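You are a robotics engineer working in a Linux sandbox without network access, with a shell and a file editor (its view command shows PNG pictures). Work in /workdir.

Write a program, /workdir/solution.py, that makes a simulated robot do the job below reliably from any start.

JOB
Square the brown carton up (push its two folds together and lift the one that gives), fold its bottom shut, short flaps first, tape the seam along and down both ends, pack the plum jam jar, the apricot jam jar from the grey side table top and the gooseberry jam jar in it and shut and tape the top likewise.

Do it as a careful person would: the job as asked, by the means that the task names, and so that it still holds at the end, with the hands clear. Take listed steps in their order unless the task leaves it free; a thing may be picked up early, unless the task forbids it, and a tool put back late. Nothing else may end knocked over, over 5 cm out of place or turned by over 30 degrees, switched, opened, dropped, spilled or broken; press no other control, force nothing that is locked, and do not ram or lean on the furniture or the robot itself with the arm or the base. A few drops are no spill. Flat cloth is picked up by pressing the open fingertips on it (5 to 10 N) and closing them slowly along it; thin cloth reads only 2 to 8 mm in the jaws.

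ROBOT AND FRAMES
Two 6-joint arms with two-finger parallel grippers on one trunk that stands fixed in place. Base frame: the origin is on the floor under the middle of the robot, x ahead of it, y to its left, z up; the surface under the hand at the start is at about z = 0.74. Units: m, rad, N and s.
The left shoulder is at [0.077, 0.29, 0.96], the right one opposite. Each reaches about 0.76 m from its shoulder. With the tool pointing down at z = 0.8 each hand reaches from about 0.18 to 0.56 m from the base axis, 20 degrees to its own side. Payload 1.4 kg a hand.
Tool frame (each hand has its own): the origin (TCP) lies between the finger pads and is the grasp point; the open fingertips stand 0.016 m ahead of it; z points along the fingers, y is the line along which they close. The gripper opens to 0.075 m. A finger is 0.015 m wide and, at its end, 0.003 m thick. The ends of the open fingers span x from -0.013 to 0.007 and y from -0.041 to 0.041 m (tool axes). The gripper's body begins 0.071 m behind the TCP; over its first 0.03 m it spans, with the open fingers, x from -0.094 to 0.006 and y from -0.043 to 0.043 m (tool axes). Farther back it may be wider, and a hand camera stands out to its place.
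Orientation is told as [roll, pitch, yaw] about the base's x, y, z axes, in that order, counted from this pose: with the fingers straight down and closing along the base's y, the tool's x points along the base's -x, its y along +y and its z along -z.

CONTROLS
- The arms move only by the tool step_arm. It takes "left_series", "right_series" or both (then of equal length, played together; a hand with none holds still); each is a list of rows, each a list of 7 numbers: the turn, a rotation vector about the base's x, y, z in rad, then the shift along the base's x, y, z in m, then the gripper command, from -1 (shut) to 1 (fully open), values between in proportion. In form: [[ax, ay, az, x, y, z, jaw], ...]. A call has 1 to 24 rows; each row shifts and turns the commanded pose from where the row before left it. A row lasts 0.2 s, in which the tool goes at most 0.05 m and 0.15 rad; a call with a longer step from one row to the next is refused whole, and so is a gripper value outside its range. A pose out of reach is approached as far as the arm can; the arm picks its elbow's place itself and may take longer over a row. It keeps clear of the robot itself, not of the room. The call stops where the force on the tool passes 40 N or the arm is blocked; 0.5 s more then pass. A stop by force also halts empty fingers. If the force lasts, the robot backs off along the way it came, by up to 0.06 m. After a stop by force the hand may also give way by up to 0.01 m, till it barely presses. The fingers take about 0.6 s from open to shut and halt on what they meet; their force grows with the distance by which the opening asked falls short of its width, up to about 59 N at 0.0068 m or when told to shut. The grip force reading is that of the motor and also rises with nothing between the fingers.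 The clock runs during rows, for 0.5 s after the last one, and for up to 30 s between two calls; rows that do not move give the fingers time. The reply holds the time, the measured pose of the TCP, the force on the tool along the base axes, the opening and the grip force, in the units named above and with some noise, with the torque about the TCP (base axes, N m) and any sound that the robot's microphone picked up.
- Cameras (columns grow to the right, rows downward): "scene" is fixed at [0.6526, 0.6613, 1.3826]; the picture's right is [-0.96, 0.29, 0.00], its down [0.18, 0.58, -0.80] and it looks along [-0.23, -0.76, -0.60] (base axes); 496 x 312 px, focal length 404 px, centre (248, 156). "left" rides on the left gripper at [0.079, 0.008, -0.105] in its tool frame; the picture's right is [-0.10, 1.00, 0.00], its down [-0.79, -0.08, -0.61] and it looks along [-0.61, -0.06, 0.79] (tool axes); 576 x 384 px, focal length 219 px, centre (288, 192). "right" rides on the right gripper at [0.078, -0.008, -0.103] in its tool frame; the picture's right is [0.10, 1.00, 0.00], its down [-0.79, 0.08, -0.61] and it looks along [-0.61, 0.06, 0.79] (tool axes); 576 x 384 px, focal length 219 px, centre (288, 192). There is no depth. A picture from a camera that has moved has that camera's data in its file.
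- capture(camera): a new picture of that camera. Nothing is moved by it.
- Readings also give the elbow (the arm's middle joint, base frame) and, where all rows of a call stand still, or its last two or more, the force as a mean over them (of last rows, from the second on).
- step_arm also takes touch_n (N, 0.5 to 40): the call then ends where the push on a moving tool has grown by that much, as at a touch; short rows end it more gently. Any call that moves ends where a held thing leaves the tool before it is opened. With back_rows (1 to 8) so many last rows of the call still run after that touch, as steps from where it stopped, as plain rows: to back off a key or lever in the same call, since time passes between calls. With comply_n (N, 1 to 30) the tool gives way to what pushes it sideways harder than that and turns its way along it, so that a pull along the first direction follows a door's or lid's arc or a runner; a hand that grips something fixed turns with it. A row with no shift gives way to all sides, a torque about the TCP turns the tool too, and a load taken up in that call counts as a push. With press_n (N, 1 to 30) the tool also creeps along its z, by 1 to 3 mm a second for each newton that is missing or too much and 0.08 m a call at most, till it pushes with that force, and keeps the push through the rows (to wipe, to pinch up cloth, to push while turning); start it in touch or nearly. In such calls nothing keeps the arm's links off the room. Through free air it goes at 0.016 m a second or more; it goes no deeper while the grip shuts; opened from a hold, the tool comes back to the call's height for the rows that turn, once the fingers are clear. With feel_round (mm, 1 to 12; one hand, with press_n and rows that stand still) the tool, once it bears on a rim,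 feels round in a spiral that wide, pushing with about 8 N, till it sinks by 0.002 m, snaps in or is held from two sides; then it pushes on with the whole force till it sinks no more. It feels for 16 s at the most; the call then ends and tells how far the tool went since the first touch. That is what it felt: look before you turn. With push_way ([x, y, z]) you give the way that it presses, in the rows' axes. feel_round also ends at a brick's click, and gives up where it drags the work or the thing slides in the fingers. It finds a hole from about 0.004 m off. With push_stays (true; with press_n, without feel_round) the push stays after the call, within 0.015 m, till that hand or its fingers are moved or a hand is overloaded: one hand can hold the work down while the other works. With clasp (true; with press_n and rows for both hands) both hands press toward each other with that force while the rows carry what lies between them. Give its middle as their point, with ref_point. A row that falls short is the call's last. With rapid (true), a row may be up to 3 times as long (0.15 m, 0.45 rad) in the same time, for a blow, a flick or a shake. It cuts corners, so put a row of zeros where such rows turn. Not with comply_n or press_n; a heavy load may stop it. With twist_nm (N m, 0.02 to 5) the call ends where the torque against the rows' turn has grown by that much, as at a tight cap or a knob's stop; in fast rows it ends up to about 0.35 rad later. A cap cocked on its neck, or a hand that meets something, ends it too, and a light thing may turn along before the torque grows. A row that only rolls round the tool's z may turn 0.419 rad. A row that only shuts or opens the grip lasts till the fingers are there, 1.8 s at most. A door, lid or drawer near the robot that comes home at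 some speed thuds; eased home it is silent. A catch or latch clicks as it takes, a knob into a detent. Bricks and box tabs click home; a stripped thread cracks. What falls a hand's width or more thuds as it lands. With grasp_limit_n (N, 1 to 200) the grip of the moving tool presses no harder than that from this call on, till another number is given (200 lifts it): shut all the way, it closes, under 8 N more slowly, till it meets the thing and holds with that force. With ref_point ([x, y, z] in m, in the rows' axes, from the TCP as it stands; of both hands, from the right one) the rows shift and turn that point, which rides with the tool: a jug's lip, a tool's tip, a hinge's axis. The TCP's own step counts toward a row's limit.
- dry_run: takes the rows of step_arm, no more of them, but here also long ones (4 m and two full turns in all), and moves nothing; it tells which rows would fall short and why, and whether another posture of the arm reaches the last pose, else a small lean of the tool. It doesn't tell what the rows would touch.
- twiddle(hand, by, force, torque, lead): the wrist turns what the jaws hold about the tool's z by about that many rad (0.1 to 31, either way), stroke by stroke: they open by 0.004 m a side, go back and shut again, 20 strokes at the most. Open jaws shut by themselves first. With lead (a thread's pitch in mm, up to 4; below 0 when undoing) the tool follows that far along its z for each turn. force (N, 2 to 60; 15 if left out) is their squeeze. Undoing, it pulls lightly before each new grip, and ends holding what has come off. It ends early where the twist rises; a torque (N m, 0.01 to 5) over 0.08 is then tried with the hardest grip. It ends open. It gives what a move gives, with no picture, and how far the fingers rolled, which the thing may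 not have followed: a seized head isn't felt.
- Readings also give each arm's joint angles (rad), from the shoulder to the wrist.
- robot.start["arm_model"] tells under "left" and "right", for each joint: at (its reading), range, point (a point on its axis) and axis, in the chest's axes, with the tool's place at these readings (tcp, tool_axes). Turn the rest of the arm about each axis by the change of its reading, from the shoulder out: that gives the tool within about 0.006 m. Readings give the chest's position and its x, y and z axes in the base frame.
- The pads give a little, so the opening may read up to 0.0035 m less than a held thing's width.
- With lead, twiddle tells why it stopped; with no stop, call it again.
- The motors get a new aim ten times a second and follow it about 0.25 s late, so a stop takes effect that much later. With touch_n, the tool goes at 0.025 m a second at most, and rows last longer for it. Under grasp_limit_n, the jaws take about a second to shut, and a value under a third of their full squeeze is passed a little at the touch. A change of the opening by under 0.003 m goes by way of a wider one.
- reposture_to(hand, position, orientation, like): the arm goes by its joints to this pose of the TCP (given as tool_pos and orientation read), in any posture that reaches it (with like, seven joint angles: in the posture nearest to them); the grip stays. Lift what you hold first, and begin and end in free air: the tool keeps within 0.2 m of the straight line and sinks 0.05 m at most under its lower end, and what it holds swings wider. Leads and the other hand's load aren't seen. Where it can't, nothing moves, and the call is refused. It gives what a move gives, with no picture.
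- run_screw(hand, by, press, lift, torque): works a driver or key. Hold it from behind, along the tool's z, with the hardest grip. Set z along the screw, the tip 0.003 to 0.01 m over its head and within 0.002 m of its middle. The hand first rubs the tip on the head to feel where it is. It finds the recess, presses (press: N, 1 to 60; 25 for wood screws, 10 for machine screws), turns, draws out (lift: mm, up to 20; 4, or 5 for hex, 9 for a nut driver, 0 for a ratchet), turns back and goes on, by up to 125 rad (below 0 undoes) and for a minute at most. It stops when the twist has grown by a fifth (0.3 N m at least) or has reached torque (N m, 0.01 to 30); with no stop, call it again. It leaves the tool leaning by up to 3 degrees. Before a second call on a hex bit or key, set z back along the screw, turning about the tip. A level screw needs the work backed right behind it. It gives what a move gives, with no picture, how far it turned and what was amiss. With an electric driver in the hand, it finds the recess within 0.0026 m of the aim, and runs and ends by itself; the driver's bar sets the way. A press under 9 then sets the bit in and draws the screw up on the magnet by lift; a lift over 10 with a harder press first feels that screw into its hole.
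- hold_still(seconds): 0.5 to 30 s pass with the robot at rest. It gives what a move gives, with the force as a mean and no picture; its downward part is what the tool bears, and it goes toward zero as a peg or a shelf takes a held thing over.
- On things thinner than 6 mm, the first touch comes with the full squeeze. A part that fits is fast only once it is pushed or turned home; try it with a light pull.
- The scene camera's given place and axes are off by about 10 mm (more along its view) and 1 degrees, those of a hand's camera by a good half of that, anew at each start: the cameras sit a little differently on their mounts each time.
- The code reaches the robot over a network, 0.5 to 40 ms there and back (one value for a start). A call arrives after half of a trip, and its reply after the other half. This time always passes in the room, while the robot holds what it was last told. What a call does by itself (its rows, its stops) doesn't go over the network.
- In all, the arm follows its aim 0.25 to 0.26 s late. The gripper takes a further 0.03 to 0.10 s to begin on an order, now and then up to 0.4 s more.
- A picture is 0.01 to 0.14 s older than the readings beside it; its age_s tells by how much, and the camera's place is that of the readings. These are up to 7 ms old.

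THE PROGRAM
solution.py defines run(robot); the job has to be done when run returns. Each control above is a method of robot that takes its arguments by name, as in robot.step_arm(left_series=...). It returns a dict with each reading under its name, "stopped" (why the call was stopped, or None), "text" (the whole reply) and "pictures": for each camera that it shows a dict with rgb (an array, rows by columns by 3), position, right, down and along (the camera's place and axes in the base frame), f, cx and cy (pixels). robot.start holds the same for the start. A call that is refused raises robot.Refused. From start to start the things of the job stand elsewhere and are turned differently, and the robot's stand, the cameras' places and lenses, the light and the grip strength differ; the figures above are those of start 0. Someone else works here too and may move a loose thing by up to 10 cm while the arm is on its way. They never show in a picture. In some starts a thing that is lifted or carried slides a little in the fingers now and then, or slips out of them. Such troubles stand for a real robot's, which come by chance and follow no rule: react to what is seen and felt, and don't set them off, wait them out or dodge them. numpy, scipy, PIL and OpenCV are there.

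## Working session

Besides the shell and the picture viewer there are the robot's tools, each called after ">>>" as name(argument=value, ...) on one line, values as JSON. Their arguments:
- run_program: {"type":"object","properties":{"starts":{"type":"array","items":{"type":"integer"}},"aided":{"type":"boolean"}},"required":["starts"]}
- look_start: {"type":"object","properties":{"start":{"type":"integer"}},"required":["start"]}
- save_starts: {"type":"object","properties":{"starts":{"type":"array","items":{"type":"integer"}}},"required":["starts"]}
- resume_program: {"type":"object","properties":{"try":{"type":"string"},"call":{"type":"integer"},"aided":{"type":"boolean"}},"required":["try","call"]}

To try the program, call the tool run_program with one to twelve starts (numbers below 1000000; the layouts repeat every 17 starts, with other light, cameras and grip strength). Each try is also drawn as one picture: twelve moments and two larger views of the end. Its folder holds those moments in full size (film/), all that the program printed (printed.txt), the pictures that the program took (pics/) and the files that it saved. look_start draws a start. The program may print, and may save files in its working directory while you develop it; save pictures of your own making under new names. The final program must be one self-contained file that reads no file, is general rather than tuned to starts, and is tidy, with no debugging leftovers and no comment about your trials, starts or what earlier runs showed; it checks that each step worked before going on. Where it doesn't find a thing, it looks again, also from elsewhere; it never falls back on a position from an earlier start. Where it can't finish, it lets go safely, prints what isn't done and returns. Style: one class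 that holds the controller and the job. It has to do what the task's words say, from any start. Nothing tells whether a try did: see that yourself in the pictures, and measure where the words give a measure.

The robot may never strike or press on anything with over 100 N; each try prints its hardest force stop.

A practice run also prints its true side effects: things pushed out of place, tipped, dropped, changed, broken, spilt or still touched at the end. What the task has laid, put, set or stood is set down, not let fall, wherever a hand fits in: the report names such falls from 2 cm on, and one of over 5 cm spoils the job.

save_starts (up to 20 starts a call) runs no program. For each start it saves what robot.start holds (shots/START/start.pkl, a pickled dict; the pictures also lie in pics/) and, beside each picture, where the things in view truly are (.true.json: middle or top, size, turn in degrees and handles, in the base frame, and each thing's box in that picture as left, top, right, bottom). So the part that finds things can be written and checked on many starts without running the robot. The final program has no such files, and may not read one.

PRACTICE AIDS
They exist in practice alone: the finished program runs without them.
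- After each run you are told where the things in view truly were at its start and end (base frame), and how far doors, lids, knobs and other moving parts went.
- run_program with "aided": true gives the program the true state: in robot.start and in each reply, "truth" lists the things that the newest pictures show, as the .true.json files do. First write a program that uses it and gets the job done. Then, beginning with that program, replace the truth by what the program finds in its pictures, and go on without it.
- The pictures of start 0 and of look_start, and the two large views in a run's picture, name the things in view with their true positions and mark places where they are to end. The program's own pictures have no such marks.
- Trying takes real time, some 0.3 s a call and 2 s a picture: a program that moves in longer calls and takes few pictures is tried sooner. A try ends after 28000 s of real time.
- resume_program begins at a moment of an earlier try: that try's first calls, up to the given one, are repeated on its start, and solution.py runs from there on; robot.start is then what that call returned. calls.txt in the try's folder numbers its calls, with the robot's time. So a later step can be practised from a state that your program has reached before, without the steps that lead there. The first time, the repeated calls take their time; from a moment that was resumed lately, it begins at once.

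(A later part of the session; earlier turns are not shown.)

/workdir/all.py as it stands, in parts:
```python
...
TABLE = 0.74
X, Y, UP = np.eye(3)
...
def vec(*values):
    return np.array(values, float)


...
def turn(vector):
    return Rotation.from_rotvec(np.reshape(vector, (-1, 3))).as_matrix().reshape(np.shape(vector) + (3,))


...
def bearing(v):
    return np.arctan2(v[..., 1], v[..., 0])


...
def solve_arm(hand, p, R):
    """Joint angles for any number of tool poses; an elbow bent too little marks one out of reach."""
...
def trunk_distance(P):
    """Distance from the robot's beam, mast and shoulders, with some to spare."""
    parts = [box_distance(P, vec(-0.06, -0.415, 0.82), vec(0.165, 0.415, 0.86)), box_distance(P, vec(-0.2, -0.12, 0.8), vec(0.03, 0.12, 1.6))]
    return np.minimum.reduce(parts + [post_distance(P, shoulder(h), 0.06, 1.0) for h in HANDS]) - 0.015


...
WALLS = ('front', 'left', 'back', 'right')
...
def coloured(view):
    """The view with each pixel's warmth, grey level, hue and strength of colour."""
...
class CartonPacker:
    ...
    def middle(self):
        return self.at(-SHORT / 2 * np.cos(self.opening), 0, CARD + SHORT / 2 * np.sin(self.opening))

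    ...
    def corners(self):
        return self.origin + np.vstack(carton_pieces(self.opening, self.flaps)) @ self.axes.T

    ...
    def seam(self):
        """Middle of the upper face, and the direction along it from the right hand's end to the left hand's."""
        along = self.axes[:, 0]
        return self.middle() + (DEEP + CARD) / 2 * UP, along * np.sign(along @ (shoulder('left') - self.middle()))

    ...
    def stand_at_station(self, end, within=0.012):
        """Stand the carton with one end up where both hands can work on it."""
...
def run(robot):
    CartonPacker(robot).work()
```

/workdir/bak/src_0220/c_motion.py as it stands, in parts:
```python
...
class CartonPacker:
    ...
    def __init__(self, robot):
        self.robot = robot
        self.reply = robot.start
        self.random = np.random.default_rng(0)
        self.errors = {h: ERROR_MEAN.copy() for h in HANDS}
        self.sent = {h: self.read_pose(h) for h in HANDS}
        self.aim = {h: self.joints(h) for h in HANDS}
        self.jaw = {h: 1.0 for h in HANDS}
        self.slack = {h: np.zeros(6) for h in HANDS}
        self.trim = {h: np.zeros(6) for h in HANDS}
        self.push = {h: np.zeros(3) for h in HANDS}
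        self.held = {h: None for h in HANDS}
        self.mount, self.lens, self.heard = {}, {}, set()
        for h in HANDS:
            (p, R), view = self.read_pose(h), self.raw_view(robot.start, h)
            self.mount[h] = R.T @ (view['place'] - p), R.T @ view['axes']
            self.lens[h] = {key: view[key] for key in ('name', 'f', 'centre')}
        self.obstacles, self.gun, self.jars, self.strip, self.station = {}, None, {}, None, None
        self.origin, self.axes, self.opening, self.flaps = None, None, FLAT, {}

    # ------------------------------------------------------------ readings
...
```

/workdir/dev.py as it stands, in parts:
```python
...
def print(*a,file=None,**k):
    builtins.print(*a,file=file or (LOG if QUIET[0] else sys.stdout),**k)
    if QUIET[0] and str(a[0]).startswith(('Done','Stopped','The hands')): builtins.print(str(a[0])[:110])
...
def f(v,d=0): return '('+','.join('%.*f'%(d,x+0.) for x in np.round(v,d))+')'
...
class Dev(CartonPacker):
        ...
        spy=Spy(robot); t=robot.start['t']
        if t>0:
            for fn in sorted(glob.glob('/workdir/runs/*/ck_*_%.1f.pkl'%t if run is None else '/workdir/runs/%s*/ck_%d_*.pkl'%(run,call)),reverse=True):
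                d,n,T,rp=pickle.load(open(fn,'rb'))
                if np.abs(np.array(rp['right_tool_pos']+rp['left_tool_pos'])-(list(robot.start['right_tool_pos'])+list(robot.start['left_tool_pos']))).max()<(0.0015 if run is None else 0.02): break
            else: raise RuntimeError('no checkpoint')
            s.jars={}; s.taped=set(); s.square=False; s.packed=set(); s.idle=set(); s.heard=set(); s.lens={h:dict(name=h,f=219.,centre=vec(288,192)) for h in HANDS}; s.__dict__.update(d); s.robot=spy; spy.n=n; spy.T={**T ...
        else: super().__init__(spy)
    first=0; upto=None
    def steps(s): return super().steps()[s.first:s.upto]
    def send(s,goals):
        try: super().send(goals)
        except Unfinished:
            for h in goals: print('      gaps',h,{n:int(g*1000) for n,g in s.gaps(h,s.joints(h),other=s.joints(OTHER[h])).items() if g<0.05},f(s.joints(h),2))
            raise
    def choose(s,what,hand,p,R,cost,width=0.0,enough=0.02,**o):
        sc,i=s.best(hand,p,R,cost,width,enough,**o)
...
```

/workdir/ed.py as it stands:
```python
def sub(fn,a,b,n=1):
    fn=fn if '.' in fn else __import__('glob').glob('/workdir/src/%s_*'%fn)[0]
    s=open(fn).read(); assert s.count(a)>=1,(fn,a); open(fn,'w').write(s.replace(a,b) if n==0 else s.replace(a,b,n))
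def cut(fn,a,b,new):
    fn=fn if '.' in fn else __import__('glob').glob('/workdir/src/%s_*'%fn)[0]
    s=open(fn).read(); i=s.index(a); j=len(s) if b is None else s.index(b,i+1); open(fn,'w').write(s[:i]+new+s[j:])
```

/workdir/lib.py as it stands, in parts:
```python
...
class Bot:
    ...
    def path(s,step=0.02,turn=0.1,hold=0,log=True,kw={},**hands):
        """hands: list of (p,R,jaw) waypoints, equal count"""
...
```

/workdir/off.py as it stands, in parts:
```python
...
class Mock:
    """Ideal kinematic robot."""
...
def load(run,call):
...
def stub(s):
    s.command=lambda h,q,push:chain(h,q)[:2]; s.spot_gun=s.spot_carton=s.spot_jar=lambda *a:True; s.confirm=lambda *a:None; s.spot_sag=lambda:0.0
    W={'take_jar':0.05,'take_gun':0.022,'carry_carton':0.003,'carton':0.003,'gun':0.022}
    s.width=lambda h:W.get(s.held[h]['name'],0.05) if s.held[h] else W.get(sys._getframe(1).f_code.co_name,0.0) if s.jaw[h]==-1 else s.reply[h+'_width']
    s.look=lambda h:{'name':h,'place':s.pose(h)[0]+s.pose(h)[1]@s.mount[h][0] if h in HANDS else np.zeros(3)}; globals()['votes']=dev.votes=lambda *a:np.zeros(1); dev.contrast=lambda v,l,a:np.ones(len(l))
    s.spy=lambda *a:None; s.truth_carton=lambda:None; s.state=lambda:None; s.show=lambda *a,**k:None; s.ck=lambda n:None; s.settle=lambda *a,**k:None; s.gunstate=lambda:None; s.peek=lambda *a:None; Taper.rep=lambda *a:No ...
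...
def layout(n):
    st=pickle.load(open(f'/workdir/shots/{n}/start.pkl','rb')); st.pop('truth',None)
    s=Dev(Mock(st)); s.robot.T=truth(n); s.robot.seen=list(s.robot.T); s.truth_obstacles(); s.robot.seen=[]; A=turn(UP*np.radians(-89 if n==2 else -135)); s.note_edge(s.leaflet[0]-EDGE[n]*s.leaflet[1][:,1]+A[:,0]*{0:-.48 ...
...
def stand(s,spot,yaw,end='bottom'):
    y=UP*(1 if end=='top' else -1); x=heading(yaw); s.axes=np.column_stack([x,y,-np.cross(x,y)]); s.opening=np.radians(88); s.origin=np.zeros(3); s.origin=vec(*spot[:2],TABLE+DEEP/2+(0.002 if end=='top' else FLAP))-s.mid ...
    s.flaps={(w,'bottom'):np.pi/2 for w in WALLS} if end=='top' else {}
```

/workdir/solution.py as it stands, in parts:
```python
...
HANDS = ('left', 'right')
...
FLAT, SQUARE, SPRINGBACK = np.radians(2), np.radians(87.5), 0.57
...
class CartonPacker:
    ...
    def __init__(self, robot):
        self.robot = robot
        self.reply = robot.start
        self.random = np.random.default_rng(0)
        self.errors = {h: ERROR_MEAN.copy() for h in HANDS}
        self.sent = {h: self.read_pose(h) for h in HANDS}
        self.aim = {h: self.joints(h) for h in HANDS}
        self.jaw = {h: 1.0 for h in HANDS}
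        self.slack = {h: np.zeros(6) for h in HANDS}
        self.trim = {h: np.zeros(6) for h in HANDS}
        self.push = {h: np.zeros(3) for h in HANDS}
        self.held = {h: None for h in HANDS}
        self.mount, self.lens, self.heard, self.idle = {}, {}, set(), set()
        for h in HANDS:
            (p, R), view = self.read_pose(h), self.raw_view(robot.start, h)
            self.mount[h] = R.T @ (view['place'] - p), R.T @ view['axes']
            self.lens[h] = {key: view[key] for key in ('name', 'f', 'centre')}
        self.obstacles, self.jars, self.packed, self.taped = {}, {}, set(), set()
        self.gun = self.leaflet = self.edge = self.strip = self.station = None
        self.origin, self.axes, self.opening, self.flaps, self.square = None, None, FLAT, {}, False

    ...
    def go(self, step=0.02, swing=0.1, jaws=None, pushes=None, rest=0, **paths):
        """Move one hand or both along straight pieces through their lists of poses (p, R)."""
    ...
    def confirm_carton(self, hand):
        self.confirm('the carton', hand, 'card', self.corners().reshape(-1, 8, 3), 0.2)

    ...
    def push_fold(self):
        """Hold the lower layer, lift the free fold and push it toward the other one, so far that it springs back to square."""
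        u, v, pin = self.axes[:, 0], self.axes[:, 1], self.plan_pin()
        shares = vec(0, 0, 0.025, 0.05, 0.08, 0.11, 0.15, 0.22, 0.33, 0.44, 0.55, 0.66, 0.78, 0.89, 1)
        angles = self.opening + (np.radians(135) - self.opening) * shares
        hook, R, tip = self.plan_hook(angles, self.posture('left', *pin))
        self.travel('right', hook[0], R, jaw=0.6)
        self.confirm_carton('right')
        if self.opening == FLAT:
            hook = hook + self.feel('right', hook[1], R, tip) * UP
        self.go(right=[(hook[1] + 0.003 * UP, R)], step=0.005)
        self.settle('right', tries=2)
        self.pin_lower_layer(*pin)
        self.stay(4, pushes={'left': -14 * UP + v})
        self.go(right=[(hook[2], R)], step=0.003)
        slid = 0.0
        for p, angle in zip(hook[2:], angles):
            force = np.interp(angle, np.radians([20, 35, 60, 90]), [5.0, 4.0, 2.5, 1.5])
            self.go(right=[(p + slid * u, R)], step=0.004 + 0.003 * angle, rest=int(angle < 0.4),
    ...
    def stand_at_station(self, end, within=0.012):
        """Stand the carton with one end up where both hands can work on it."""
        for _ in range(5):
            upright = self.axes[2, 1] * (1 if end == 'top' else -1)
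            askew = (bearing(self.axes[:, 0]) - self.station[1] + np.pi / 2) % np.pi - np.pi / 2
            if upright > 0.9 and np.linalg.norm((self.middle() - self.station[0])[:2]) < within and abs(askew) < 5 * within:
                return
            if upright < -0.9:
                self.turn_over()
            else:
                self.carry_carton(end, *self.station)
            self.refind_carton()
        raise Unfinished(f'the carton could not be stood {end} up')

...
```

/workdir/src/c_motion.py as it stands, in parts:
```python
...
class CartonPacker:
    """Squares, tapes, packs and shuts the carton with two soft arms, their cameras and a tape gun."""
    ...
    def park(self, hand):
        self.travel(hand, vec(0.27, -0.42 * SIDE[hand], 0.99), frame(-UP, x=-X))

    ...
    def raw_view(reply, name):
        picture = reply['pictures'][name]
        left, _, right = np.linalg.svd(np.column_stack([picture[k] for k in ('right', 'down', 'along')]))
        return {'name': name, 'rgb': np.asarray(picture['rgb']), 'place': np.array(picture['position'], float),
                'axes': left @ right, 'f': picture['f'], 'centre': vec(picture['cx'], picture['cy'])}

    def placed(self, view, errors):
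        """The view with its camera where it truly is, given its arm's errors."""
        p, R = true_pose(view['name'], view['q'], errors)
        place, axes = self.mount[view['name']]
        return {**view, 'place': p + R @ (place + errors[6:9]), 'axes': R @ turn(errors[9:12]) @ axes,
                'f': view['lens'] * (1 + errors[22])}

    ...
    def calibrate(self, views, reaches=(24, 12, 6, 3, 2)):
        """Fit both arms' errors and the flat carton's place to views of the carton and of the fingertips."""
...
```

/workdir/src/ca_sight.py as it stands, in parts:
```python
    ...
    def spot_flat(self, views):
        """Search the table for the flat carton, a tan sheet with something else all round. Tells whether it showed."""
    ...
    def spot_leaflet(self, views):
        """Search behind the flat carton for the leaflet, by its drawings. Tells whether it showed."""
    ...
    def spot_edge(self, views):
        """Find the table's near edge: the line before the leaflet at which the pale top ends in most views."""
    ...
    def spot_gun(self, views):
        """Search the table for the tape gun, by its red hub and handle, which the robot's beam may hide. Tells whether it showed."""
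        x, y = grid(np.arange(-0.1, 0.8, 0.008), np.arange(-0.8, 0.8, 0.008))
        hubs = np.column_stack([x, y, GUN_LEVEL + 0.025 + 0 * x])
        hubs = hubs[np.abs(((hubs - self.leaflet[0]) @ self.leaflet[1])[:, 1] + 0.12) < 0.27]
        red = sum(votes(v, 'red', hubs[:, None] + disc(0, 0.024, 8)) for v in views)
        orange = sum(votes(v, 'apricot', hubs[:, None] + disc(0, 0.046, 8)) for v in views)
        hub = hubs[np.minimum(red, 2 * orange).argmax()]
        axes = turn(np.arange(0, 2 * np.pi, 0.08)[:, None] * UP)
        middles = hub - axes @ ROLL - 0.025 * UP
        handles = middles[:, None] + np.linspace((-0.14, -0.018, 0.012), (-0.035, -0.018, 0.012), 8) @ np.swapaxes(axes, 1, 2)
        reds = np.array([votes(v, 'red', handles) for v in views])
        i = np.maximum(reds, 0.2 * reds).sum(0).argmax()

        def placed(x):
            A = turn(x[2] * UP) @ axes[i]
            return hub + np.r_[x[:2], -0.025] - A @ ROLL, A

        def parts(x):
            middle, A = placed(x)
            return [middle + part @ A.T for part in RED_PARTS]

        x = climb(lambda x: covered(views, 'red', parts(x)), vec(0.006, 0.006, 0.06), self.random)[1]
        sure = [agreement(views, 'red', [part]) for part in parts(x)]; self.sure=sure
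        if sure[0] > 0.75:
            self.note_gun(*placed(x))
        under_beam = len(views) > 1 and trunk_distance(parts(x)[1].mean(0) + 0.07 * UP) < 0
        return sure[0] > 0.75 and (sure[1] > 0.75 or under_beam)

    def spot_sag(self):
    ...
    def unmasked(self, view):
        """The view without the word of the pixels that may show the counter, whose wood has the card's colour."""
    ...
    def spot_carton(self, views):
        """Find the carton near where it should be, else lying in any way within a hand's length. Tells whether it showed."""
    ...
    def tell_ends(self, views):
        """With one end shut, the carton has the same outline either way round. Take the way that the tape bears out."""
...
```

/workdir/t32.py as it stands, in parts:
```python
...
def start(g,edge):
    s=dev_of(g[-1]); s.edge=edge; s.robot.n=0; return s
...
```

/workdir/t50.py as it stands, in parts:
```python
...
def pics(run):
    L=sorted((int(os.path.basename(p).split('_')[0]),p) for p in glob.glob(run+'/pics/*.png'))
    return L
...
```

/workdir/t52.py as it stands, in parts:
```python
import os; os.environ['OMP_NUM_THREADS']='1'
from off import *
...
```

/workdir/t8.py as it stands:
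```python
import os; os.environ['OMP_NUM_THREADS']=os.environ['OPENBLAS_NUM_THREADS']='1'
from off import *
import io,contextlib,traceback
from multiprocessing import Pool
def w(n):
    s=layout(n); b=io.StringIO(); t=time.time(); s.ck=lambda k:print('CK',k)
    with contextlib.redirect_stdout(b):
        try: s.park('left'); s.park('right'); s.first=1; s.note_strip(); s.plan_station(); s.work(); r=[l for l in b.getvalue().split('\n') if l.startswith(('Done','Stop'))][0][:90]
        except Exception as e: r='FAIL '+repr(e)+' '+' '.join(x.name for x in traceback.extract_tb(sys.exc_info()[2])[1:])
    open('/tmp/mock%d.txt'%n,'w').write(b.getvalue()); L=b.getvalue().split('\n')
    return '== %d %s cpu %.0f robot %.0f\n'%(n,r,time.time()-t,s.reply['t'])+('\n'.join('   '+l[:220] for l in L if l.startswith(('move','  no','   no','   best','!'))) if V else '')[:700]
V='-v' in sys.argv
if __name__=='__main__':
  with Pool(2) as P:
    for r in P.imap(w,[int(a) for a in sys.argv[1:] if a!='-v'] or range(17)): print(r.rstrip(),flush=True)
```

```bash
cd /workdir; grep -h "STOP" runs/08*/log.txt | sed 's/\[[0-9]*\]//; s/row [0-9]*//' | sort | uniq -c | sort -rn | head -6; grep -h "held thing left" runs/0*/printed.txt | head -2 | cut -c1-330
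cat > t53.py <<'EOF'
import os; os.environ['OMP_NUM_THREADS']='1'
from off import *
from PIL import Image
def build(n,run):
    st=pickle.load(open(f'shots/{n}/start.pkl','rb')); st.pop('truth',None)
    s=CartonPacker(Mock(st))
    def view(k,width=0.075):
        fn=glob.glob(f'{run}/pics/{k:03d}_*.png')[0] if isinstance(k,int) else f'{run}/pics/{k}.png'; name=fn.split('_')[-1][:-4]
        j=json.load(open(fn[:-4]+'.json')); j['rgb']=np.array(Image.open(fn).convert('RGB'))
        v=coloured(s.raw_view({'pictures':{name:j}},name))
        if name=='scene': return s.unmasked(v)
        place,axes=s.mount[name]; R=v['axes']@axes.T
        v.update(q=solve_arm(name,v['place']-R@place,R),width=width,lens=v['f'])
        return s.unmasked(s.placed(v,s.errors[name]))
    ks=sorted(int(os.path.basename(p)[:3]) for p in glob.glob(run+'/pics/*.png'))[3:19]
    sc=coloured(s.raw_view(st,'scene')); s.spot_flat([sc]); s.spot_leaflet([sc])
    close=[view(k) for k in ks]; s.calibrate(close); close=[s.placed(v,s.errors[v['name']]) for v in close]; s.spot_leaflet(close); s.spot_edge(close)
    return s,view,close
if __name__=='__main__':
    s,view,close=build(49,'runs/085_start49')
    def rep(t,V):
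        ok=s.spot_gun(V); print(t,ok,f(np.array(s.sure),2),s.gun and (f(s.gun[0]*1000),'%.0f'%np.degrees(bearing(s.gun[1][:,0]))))
    rep('close',close); print('true (139,-442) -50')
    for p in ((75,),(75,78),(78,83),(83,86),(86,92),(92,95),(168,),(168,173),(173,176),(176,179),(179,183),(183,186)): rep(p,[view(k) for k in p])
    s,view,close=build(44,'runs/085_start44')
    s.square=True; s.taped={'bottom'}
    stand(s,vec(0.47,-0.2),np.radians(-45)); s.flaps={(w,'bottom'):np.pi/2 for w in WALLS}
    for p,w in (((420,424),0.075),((440,443),0.0),((460,463),0.0),((477,480),0.0)):
        V=[view(k,w) for k in p]; ok=s.spot_carton(V); a=f(s.axes[:,1],2); s.tell_ends(V); print(p,ok,f(s.middle()*1000),a,'->',f(s.axes[:,1],2))
EOF
python t53.py 2>&1 | grep -v "class\|spot \|edge"
```

```text
     11     STOP stopped in  (right hand): the held thing left the tool; the commanded pose is now the measured one
      5     STOP stopped in  (left hand): the arm was blocked (hand on something outside); the commanded pose is now the measured one
      1     STOP stopped in  (left hand): the arm was blocked; the commanded pose is now the measured one
75 | r al 48 r 41 a 5 F (-2.2,-5.2,6.7) T 0.29 | l al 31 r 20 a 64 F (-1.1,-9.9,8.5) T 0.26    [151] STOP stopped in row 1 (left hand): the held thing left the tool; the commanded pose is now the measured one
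   [276] STOP stopped in row 3 (right hand): the held thing left the tool; the commanded pose is now the measured one
close False (0.65,0.29) None
true (139,-442) -50
(75,) False (0.98,0.00) ('(176,-427,769)', '-102')
(75, 78) True (0.98,0.33) ('(145,-447,769)', '-39')
(78, 83) True (0.98,0.73) ('(149,-446,769)', '-41')
(83, 86) False (0.97,0.00) ('(142,-476,769)', '1')
(86, 92) True (0.98,0.26) ('(144,-449,769)', '-37')
(92, 95) True (0.98,0.74) ('(146,-447,769)', '-36')
(168,) False (0.97,0.00) ('(183,-501,769)', '87')
(168, 173) True (0.98,0.43) ('(151,-442,769)', '-52')
(173, 176) True (0.98,0.00) ('(169,-428,769)', '-86')
(176, 179) True (0.98,0.00) ('(169,-427,769)', '-87')
(179, 183) True (0.98,0.00) ('(169,-431,769)', '-88')
(183, 186) True (0.98,0.46) ('(150,-445,769)', '-47')
     fit 0.957
     ends 0.92 -0.30
(420, 424) True (476,-202,858) (0.00,0.00,-1.00) -> (0.00,0.00,-1.00)
     fit 0.931
     ends -1.25 -0.10
(440, 443) True (514,-220,790) (0.00,0.00,-1.00) -> (0.00,0.00,1.00)
     fit 0.911
     ends 0.00 0.20
(460, 463) True (504,-213,844) (-0.65,0.76,0.00) -> (0.75,-0.67,0.00)
     fit 0.938
     ends 0.69 0.00
(477, 480) True (521,-227,844) (0.88,-0.48,0.00) -> (0.88,-0.48,0.00)
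```

```bash
cd /workdir; python - <<'EOF'
from ed import *
sub('ca',"""        under_beam = len(views) > 1 and trunk_distance(parts(x)[1].mean(0) + 0.07 * UP) < 0
        return sure[0] > 0.75 and (sure[1] > 0.75 or under_beam)
""","""        under_beam = trunk_distance(parts(x)[1].mean(0) + 0.07 * UP) < 0
        return sure[0] > 0.75 and sure[1] > (0.25 if under_beam else 0.75)
""")
sub('ca',"which the robot's beam may hide. Tells","which may lie under the robot's beam. Tells")
EOF
sed -i "s/s.spot_sag=lambda:0.0/s.spot_sag=lambda:0.0; s.tell_ends=lambda v:None/" off.py
cat > t54.py <<'EOF'
import os; os.environ['OMP_NUM_THREADS']=os.environ['OPENBLAS_NUM_THREADS']='1'
from off import *
import io,contextlib,re
from multiprocessing import Pool
def w(run):
    L=open(run+'/log.txt').read(); m=re.search(r'CK taped call (\d+)',L)
    o=run[-2:]+' '
    for kind,sg,d in (('end',1,0.0),('end',1,-0.04),('end',-1,0.04),('end',-1,0),('side',1,0),('side',-1,0)):
        s=load(run[5:],int(m[1])); s.taped={'bottom'}; b=io.StringIO()
        top,way=s.seam(); across=np.cross(way,UP)
        M=turn(sg*np.pi/2*(across if kind=='end' else way)); s.axes=M@s.axes; s.origin=np.zeros(3); c=s.corners(); s.origin=top+d*way-(c.max(0)+c.min(0))/2; s.origin[2]=TABLE-c[:,2].min()
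        out=s.axes[:,1]
        with contextlib.redirect_stdout(b):
            try: s.park('left'); s.park('right'); s.stand_at_station('top'); r='ok'
            except Unfinished as e: r=str(e)[:22]
        o+='| %s%s %s %s'%(kind,f(out[:2],1),r,' '.join(l[6:] for l in b.getvalue().split('\n') if l.startswith('carry')))
    return o
if __name__=='__main__':
  with Pool(2) as P:
    for r in P.imap(w,[r for r in sorted(glob.glob('runs/081_start*')) if r[-2:] in sys.argv[1:]]): print(r,flush=True)
EOF
time python t54.py 21 22 23 24 27 28 30 32
```

```text
21 | end(-0.8,0.6) ok right 1.12| end(-0.8,0.6) ok right 1.39| end(0.8,-0.6) ok right 0.31| end(0.8,-0.6) ok right 0.20| side(-0.6,-0.8) ok left 0.96| side(0.6,0.8) ok left 1.54
22 | end(-0.8,0.6) ok right 1.32| end(-0.8,0.6) ok right 1.45| end(0.8,-0.6) ok right 0.29| end(0.8,-0.6) ok right -0.16| side(-0.6,-0.8) ok left 1.01| side(0.6,0.8) ok left 0.38
23 | end(-0.7,0.7) ok right 0.78| end(-0.7,0.7) ok right 1.23| end(0.7,-0.7) ok right 1.12| end(0.7,-0.7) ok right 1.07| side(-0.7,-0.7) ok left 0.69| side(0.7,0.7) ok left 1.00
24 | end(-0.8,0.6) ok right 1.22| end(-0.8,0.6) ok right 1.47| end(0.8,-0.6) ok right 0.35| end(0.8,-0.6) ok right 0.14| side(-0.6,-0.8) ok left 0.93| side(0.6,0.8) ok left 1.49
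27 | end(-0.7,0.7) ok right 1.39| end(-0.7,0.7) ok right 1.58| end(0.7,-0.7) ok right -0.34| end(0.7,-0.7) no flap to carry the c | side(-0.7,-0.7) ok right 0.92| side(0.7,0.7) ok left 0.67
28 | end(-0.7,0.7) ok right 1.20| end(-0.7,0.7) ok right 1.48| end(0.7,-0.7) ok right 1.07| end(0.7,-0.7) ok right 0.16| side(-0.7,-0.7) ok left 0.99| side(0.7,0.7) ok left 1.62
30 | end(-0.7,0.7) ok right 1.33| end(-0.7,0.7) ok right 1.52| end(0.7,-0.7) ok right 0.14| end(0.7,-0.7) ok right -0.20| side(-0.7,-0.7) ok right 0.72| side(0.7,0.7) ok left 0.40
32 | end(-0.8,0.6) ok right 1.26| end(-0.8,0.6) ok right 1.49| end(0.8,-0.6) ok right 0.25| end(0.8,-0.6) ok right 0.14| side(-0.6,-0.8) ok left 0.85| side(0.6,0.8) ok left 1.19
real	1m7.428s
user	1m51.806s
sys	0m5.414s
```

```bash
cd /workdir; time python t8.py 2>&1 | cut -c1-150; python build.py; wc -l solution.py; diff bak/solution_084.py solution.py
```

```text
== 0 Done: the carton holds 3 jars and is taped at both ends. cpu 25 robot 954
== 1 Done: the carton holds 3 jars and is taped at both ends. cpu 24 robot 958
== 2 Done: the carton holds 3 jars and is taped at both ends. cpu 21 robot 914
== 3 Done: the carton holds 3 jars and is taped at both ends. cpu 24 robot 952
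== 4 Done: the carton holds 3 jars and is taped at both ends. cpu 26 robot 983
== 5 Done: the carton holds 3 jars and is taped at both ends. cpu 26 robot 953
== 6 Done: the carton holds 3 jars and is taped at both ends. cpu 31 robot 1016
== 7 Done: the carton holds 3 jars and is taped at both ends. cpu 29 robot 977
== 8 Done: the carton holds 3 jars and is taped at both ends. cpu 28 robot 977
== 9 Done: the carton holds 3 jars and is taped at both ends. cpu 25 robot 907
== 10 Done: the carton holds 3 jars and is taped at both ends. cpu 25 robot 970
== 11 Done: the carton holds 3 jars and is taped at both ends. cpu 24 robot 940
== 12 Done: the carton holds 3 jars and is taped at both ends. cpu 36 robot 1019
== 13 Done: the carton holds 3 jars and is taped at both ends. cpu 30 robot 957
== 14 Done: the carton holds 3 jars and is taped at both ends. cpu 23 robot 920
== 15 Done: the carton holds 3 jars and is taped at both ends. cpu 26 robot 960
== 16 Done: the carton holds 3 jars and is taped at both ends. cpu 25 robot 933
2192 lines; longest 159
2191 solution.py
602c602
<             rows, steps = {h: [] for h in HANDS}, 0
---
>             rows, asked, steps = {h: [] for h in HANDS}, [], 0
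608a609
>                 asked.append(dict(self.sent))
612c613,619
<             why = self.reply['stopped'] or ('out of reach' if 'out of reach' in self.reply['text'] else None)
---
>             why, short = self.reply['stopped'], dict(re.findall(r'(\w+) hand out of reach\D*(\d+)', self.reply['text']))
>             if short and not why:
>                 self.sent = asked[min(map(int, short.values())) - 1]
>                 self.sent.update({h: self.command(h, self.joints(h), self.push[h]) for h in short})
>                 if max(np.linalg.norm(goals[h][-1][0] - self.sent[h][0]) for h in HANDS) < 0.012:
>                     return
>                 raise Unfinished(f'the {" and ".join(short)} hand fell short of its aim')
615,616d621
<                 if not self.reply['stopped'] and max(np.linalg.norm(goals[h][-1][0] - self.sent[h][0]) for h in HANDS) < 0.012:
<                     return
728a734,739
>     def trunk_room(self, hand, q, width):
>         """The room between the hand and the trunk, truly or as the robot reckons it from its readings, whichever is less."""
>         shape = hand_balls(hand, width)
>         return np.minimum(*((trunk_distance(p[..., None, :] + shape[:, :3] @ np.swapaxes(R, -1, -2)) - shape[:, 3]).min(-1)
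>                             for p, R in (chain(hand, q)[:2], true_pose(hand, q, self.errors[hand]))))
> 
1037c1048
<         """Search the table for the tape gun, by its red hub and handle. Tells whether it showed."""
---
>         """Search the table for the tape gun, by its red hub and handle, which may lie under the robot's beam. Tells whether it showed."""
1047c1058,1059
<         i = sum(np.maximum(votes(v, 'red', handles), 0) for v in views).argmax()
---
>         reds = np.array([votes(v, 'red', handles) for v in views])
>         i = np.maximum(reds, 0.2 * reds).sum(0).argmax()
1061c1073,1074
<         return min(sure) > 0.75
---
>         under_beam = trunk_distance(parts(x)[1].mean(0) + 0.07 * UP) < 0
>         return sure[0] > 0.75 and sure[1] > (0.25 if under_beam else 0.75)
1160c1173
<         """Look for a thing where it should be; failing that, from other places and with the scene camera."""
---
>         """Look for a thing where it should be; failing that, from other places and with the scene camera. Returns the last views."""
1168c1181
<                 return
---
>                 return views[-2:]
1170a1184,1202
>     def tape_shown(self, views):
>         """How plainly the bottom's tape shows where it should; below zero if bare card shows there."""
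>         along, out = self.axes[:, 0], -self.axes[:, 1]
>         face = self.middle() + (DEEP + CARD) / 2 * out
>         strips = [(out, face + np.linspace(-0.08, 0.08, 6)[:, None] * along)]
>         strips += [(end, face + (LONG / 2 + CARD) * end - vec(0.012, 0.024, 0.036)[:, None] * out) for end in (along, -along)]
>         return sum(np.nansum(np.clip(contrast(view, line, np.cross(out, along)) - 0.18, -0.1, 0.1))
>                    for view, (normal, line) in product(views, strips) if unit(view['place'] - line.mean(0)) @ normal > 0.25)
> 
>     def tell_ends(self, views):
>         """With one end shut, the carton has the same outline either way round. Take the way that the tape bears out."""
>         origin, axes, shown = self.origin, self.axes, self.tape_shown(views)
>         centre, M = self.middle() + FLAP / 2 * axes[:, 1], turn(np.pi * axes[:, 0])
>         self.origin, self.axes = centre + M @ (origin - centre), M @ axes
>         if self.tape_shown(views) < shown + 0.15:
>             self.origin, self.axes = origin, axes
>         else:
>             self.fit_carton(views)
> 
1172c1204,1206
<         self.seek('the carton', self.spot_carton, lambda: self.corners()[::5], hands)
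---
>         views = self.seek('the carton', self.spot_carton, lambda: self.corners()[::5], hands)
>         if self.taped and not self.packed:
>             self.tell_ends(views)
1676c1710,1712
<             i = self.choose('the tape gun', 'right', *self.gun_grips(roll + by - turned @ ROLL, turned), cost, 0.056, ignore=['gun', 'arm'])
---
>             p, R = self.gun_grips(roll + by - turned @ ROLL, turned)
>             cost += 60 * np.maximum(0.028 - self.trunk_room('right', self.posture('right', p[:, 1], R[:, 0]), 0.056), 0)
>             i = self.choose('the tape gun', 'right', p, R, cost, 0.056, ignore=['gun', 'arm'])
real	3m52.536s
user	7m1.269s
sys	0m20.824s
```

```bash
cd /workdir; python - <<'EOF'
from ed import *
sub('ca',"        if self.taped and not self.packed:\n","        if self.tumbled and self.taped:\n")
sub('c',"self.origin, self.axes, self.opening, self.flaps, self.square = None, None, FLAT, {}, False","self.origin, self.axes, self.opening, self.flaps = None, None, FLAT, {}\n        self.square = self.tumbled = False")
sub('d',"""        self.confirm_carton('right')
        self.go(**{h: paths[h][1:2] for h in HANDS}, step=0.006)
""","""        self.confirm_carton('right')
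        self.tumbled = True
        self.go(**{h: paths[h][1:2] for h in HANDS}, step=0.006)
""")
sub('k',"""abs(askew) < 5 * within:
                return
""","""abs(askew) < 5 * within:
                self.tumbled = False
                return
""")
EOF
sed -i "s/^    first=0; upto=None/    first=0; upto=None; tumbled=False/" dev.py; python t8.py 15 10 | cut -c1-120; python build.py; cp solution.py bak/solution_087.py; rm -rf bak/src_087; cp -r src bak/src_087; python -c "import ast;ast.parse(open('solution.py').read())"
```

```text
== 15 Done: the carton holds 3 jars and is taped at both ends. cpu 27 robot 960
== 10 Done: the carton holds 3 jars and is taped at both ends. cpu 24 robot 970
2195 lines; longest 159
```

>>> run_program(starts=[44,49,45,53,54,56,57,60,61,63,64,66])

```text
start 44: the program ran to its end; ended at 1218 s after 737 calls; force stops 0; side effects: none; picture: runs/088_start44/film.png
truly, at the start (base frame, m): brown carton middle [0.428, -0.301, 0.742], turned -135.0 degrees; plum jam jar middle [0.648, -0.273, 0.771], turned 22.0 degrees; brown carton inside top [0.398, -0.271, 0.813], turned -135.0 degrees; apricot jam jar middle [0.618, -0.1, 0.771], turned 148.0 degrees; gooseberry jam jar middle [0.745, -0.19, 0.771], turned -95.0 degrees; brown carton back bottom flap middle [0.27, -0.34, 0.751], turned to 0.0 degrees (shut 90.0, open 0.0); brown carton front bottom flap middle [0.369, -0.241, 0.742], turned to 0.0 degrees (shut 90.0, open 0.0); brown carton left bottom flap middle [0.393, -0.223, 0.748], turned to 0.0 degrees (shut 90.0, open 0.0); brown carton back wall middle [0.329, -0.399, 0.751], turned to 178.0 degrees (shut 90.0, open 0.0); brown carton right bottom flap middle [0.251, -0.364, 0.744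], turned to -0.0 degrees (shut 90.0, open 0.0); brown carton left wall middle [0.449, -0.279, 0.748], turned to 2.0 degrees (shut 90.0, open 0.0); brown carton back top flap middle [0.388, -0.459, 0.751], turned to 0.0 degrees (shut 90.0, open 0.0); brown carton front top flap middle [0.487, -0.36, 0.742], turned to 0.0 degrees (shut 90.0, open 0.0); brown carton left top flap middle [0.506, -0.336, 0.748], turned to 0.0 degrees (shut 90.0, open 0.0); red tape gun middle [0.237, -0.617, 0.769], turned -39.0 degrees; carton leaflet middle [0.597, -0.568, 0.873], turned -135.0 degrees
truly, at the end (base frame, m): brown carton middle [0.371, -0.335, 0.87], turned 142.0 degrees; plum jam jar middle [0.631, 0.035, 0.771], turned 53.0 degrees; brown carton inside top [0.389, -0.313, 0.792], turned 142.0 degrees; apricot jam jar middle [0.714, -0.062, 0.771], turned 156.0 degrees; gooseberry jam jar middle [0.745, -0.19, 0.771], turned -95.0 degrees; brown carton front bottom flap middle [0.345, -0.368, 0.799], turned to 21.2 degrees (shut 90.0, open 0.0); brown carton front top flap middle [0.411, -0.285, 0.918], turned to 33.7 degrees (shut 90.0, open 0.0); brown carton right bottom flap middle [0.336, -0.272, 0.791], turned to 90.7 degrees (shut 90.0, open 0.0); brown carton right wall middle [0.325, -0.228, 0.824], turned to 89.9 degrees (shut 90.0, open 0.0); brown carton left bottom flap middle [0.44, -0.354, 0.791], turned to 92.0 degrees (shut 90.0, open 0.0); brown carton right top flap middle [0.356, -0.188, 0.886], turned to -0.9 degrees (shut 90.0, open 0.0); brown carton left wall middle [0.485, -0.355, 0.824], turned to 89.9 degrees (shut 90.0, open 0.0); brown carton left top flap middle [0.516, -0.315, 0.886], turned to 0.8 degrees (shut 90.0, open 0.0);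 brown carton back bottom flap middle [0.399, -0.3, 0.742], turned to 50.7 degrees (shut 90.0, open 0.0); red tape gun middle [0.238, -0.683, 0.769], turned 4.0 degrees; brown carton back wall middle [0.44, -0.248, 0.779], turned to 90.1 degrees (shut 90.0, open 0.0)
truly, parts that move: brown carton back bottom flap turns from 90 (shut) to 0 (open) degrees: 0 at the start, -6.4 to 90 on the way, 50.7 at the end; brown carton front bottom flap turns from 90 (shut) to 0 (open) degrees: 0 at the start, -0.1 to 50.9 on the way, 21.2 at the end; brown carton left bottom flap turns from 90 (shut) to 0 (open) degrees: 0 at the start, 0 to 155.1 on the way, 92 at the end; brown carton back wall turns from 90 (shut) to 0 (open) degrees: 178 at the start, 45.2 to 178 on the way, 90.1 at the end; brown carton right bottom flap turns from 90 (shut) to 0 (open) degrees: -0 at the start, -0 to 154.7 on the way, 90.7 at the end; brown carton left wall turns from 90 (shut) to 0 (open) degrees: 2 at the start, 2 to 134.8 on the way, 89.9 at the end; brown carton back top flap turns from 90 (shut) to 0 (open) degrees: 0 at the start, -2.7 to 10.2 on the way, 2.9 at the end; brown carton front top flap turns from 90 (shut) to 0 (open) degrees: 0 at the start, 0 to 60.9 on the way, 33.7 at the end
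Trying again: the lower flap could not be held.
Trying again: the left hand did not come to rest on the shut flaps.
Trying again: a flap does not give.
Trying again: a move was cut short: stopped in row 18 (right hand): the arm was blocked (forearm on something outside); the commanded pose is now the measured one.
Trying again: the carton is not where it was.
Trying again: a move was cut short: stopped in row 1 (left hand): the arm was blocked (hand on something outside); the commanded pose is now the measured one.
Stopped: the tape did not catch on the end wall. Not done: shutting and taping the bottom, turning the carton over, packing the plum jam jar, packing the apricot jam jar, packing the gooseberry jam jar, looking at the packed carton, shutting and taping the top.

start 49: the program ran to its end; ended at 1359 s after 768 calls; force stops 0; side effects: none; picture: runs/088_start49/film.png
truly, at the start (base frame, m): brown carton middle [0.428, -0.141, 0.742], turned -141.0 degrees; plum jam jar middle [0.575, -0.079, 0.771], turned -46.0 degrees; brown carton inside top [0.402, -0.109, 0.813], turned -141.0 degrees; apricot jam jar middle [0.416, 0.033, 0.772], turned 118.0 degrees; gooseberry jam jar middle [0.627, -0.14, 0.771], turned 169.0 degrees; brown carton back top flap middle [0.372, -0.294, 0.751], turned to 0.0 degrees (shut 90.0, open 0.0); carton leaflet middle [0.526, -0.427, 0.873], turned -135.0 degrees; brown carton back wall middle [0.319, -0.229, 0.751], turned to 178.0 degrees (shut 90.0, open 0.0); brown carton front top flap middle [0.481, -0.207, 0.742], turned to 0.0 degrees (shut 90.0, open 0.0); brown carton left top flap middle [0.502, -0.185, 0.748], turned to 0.0 degrees (shut 90.0, open 0.0); brown carton left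 bottom flap middle [0.401, -0.06, 0.748], turned to 0.0 degrees (shut 90.0, open 0.0); brown carton front bottom flap middle [0.375, -0.076, 0.742], turned to -0.0 degrees (shut 90.0, open 0.0); brown carton back bottom flap middle [0.267, -0.164, 0.751], turned to 0.0 degrees (shut 90.0, open 0.0); brown carton left wall middle [0.452, -0.122, 0.748], turned to 2.0 degrees (shut 90.0, open 0.0); red tape gun middle [0.139, -0.442, 0.769], turned -50.0 degrees
truly, at the end (base frame, m): brown carton middle [0.358, -0.14, 0.79], turned 133.0 degrees; red tape gun middle [0.18, -0.538, 0.769], turned -7.0 degrees; carton leaflet middle [0.526, -0.427, 0.873], turned -135.0 degrees; brown carton front top flap middle [0.384, -0.116, 0.838], turned to 90.3 degrees (shut 90.0, open 0.0); brown carton left top flap middle [0.452, -0.139, 0.833], turned to 92.1 degrees (shut 90.0, open 0.0); light switch rocker middle [0.554, -0.554, 1.193], turned to 7.0 degrees (shut -7.0, open 7.0); brown carton left wall middle [0.478, -0.164, 0.79], turned to 87.3 degrees (shut 90.0, open 0.0); brown carton right top flap middle [0.364, -0.04, 0.834], turned to 89.9 degrees (shut 90.0, open 0.0); brown carton back top flap middle [0.432, -0.062, 0.838], turned to 90.3 degrees (shut 90.0, open 0.0)
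truly, parts that move: brown carton back top flap turns from 90 (shut) to 0 (open) degrees: 0 at the start, -2.1 to 90.3 on the way, 90.3 at the end; brown carton back wall turns from 90 (shut) to 0 (open) degrees: 178 at the start, 46.4 to 178 on the way, 92.7 at the end; brown carton front top flap turns from 90 (shut) to 0 (open) degrees: 0 at the start, -1.5 to 90.4 on the way, 90.3 at the end; brown carton left top flap turns from 90 (shut) to 0 (open) degrees: 0 at the start, 0 to 155.8 on the way, 92.1 at the end; brown carton left bottom flap turns from 90 (shut) to 0 (open) degrees: 0 at the start, 0 to 154.3 on the way, 89.7 at the end; brown carton front bottom flap turns from 90 (shut) to 0 (open) degrees: -0 at the start, -0.4 to 90.4 on the way, 90 at the end; brown carton back bottom flap turns from 90 (shut) to 0 (open) degrees: 0 at the start, -5.3 to 90.4 on the way, 90 at the end; brown carton left wall turns from 90 (shut) to 0 (open) degrees: 2 at the start, 2 to 133.6 on the way, 87.3 at the end
Done: the carton holds 3 jars and is taped at both ends.

start 45: the program ran to its end; ended at 1443 s after 832 calls; force stops 0; side effects: none; picture: runs/088_start45/film.png
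truly, at the start (base frame, m): brown carton middle [0.443, -0.139, 0.742], turned -158.0 degrees; plum jam jar middle [0.58, 0.004, 0.771], turned -61.0 degrees; brown carton inside top [0.428, -0.1, 0.813], turned -158.0 degrees; apricot jam jar middle [0.694, 0.144, 0.771], turned -174.0 degrees; gooseberry jam jar middle [0.541, 0.09, 0.771], turned -60.0 degrees; brown carton back bottom flap middle [0.282, -0.114, 0.751], turned to 0.0 degrees (shut 90.0, open 0.0); brown carton back wall middle [0.313, -0.192, 0.751], turned to 178.0 degrees (shut 90.0, open 0.0); brown carton right bottom flap middle [0.256, -0.128, 0.744], turned to -0.0 degrees (shut 90.0, open 0.0); brown carton front bottom flap middle [0.412, -0.062, 0.742], turned to 0.0 degrees (shut 90.0, open 0.0); brown carton back top flap middle [0.344, -0.269, 0.751], turned to 0.0 degrees (shut 90.0, open 0.0); brown carton left bottom flap middle [0.441, -0.054, 0.748], turned to 0.0 degrees (shut 90.0, open 0.0); brown carton left wall middle [0.471, -0.128, 0.748], turned to 2.0 degrees (shut 90.0, open 0.0); brown carton front top flap middle [0.474, -0.217, 0.742], turned to 0.0 degrees (shut 90.0, open 0.0); brown carton left top flap middle [0.501, -0.202, 0.748], turned to 0.0 degrees (shut 90.0, open 0.0); red tape gun middle [0.257, -0.435, 0.769], turned -45.0 degrees; carton leaflet middle [0.67, -0.292, 0.873], turned -131.0 degrees
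truly, at the end (base frame, m): brown carton middle [0.486, -0.039, 0.79], turned -46.0 degrees; red tape gun middle [0.29, -0.495, 0.769], turned 31.0 degrees; brown carton back wall middle [0.386, -0.143, 0.79], turned to 92.7 degrees (shut 90.0, open 0.0); brown carton back top flap middle [0.412, -0.118, 0.838], turned to 90.2 degrees (shut 90.0, open 0.0); brown carton right top flap middle [0.481, -0.14, 0.833], turned to 91.6 degrees (shut 90.0, open 0.0); brown carton right wall middle [0.506, -0.165, 0.79], turned to 87.3 degrees (shut 90.0, open 0.0); brown carton left top flap middle [0.392, -0.042, 0.834], turned to 89.9 degrees (shut 90.0, open 0.0); brown carton front top flap middle [0.46, -0.064, 0.838], turned to 90.2 degrees (shut 90.0, open 0.0); carton leaflet middle [0.67, -0.294, 0.873], turned -131.0 degrees; light switch rocker middle [0.66, -0.519, 1.193], turned to 7.0 degrees (shut -7.0, open 7.0)
truly, parts that move: brown carton back bottom flap turns from 90 (shut) to 0 (open) degrees: 0 at the start, -1.4 to 90.4 on the way, 90 at the end; brown carton back wall turns from 90 (shut) to 0 (open) degrees: 178 at the start, 45.2 to 178 on the way, 92.7 at the end; brown carton right bottom flap turns from 90 (shut) to 0 (open) degrees: -0 at the start, -0 to 154.8 on the way, 89.9 at the end; brown carton front bottom flap turns from 90 (shut) to 0 (open) degrees: 0 at the start, -0.1 to 90.4 on the way, 90 at the end; brown carton back top flap turns from 90 (shut) to 0 (open) degrees: 0 at the start, -1.2 to 90.4 on the way, 90.2 at the end; brown carton left bottom flap turns from 90 (shut) to 0 (open) degrees: 0 at the start, 0 to 156 on the way, 89.7 at the end; brown carton left wall turns from 90 (shut) to 0 (open) degrees: 2 at the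 start, 2 to 134.8 on the way, 87.3 at the end; brown carton front top flap turns from 90 (shut) to 0 (open) degrees: 0 at the start, -2.6 to 90.3 on the way, 90.2 at the end
Trying again: the gun slipped out of the fingers.
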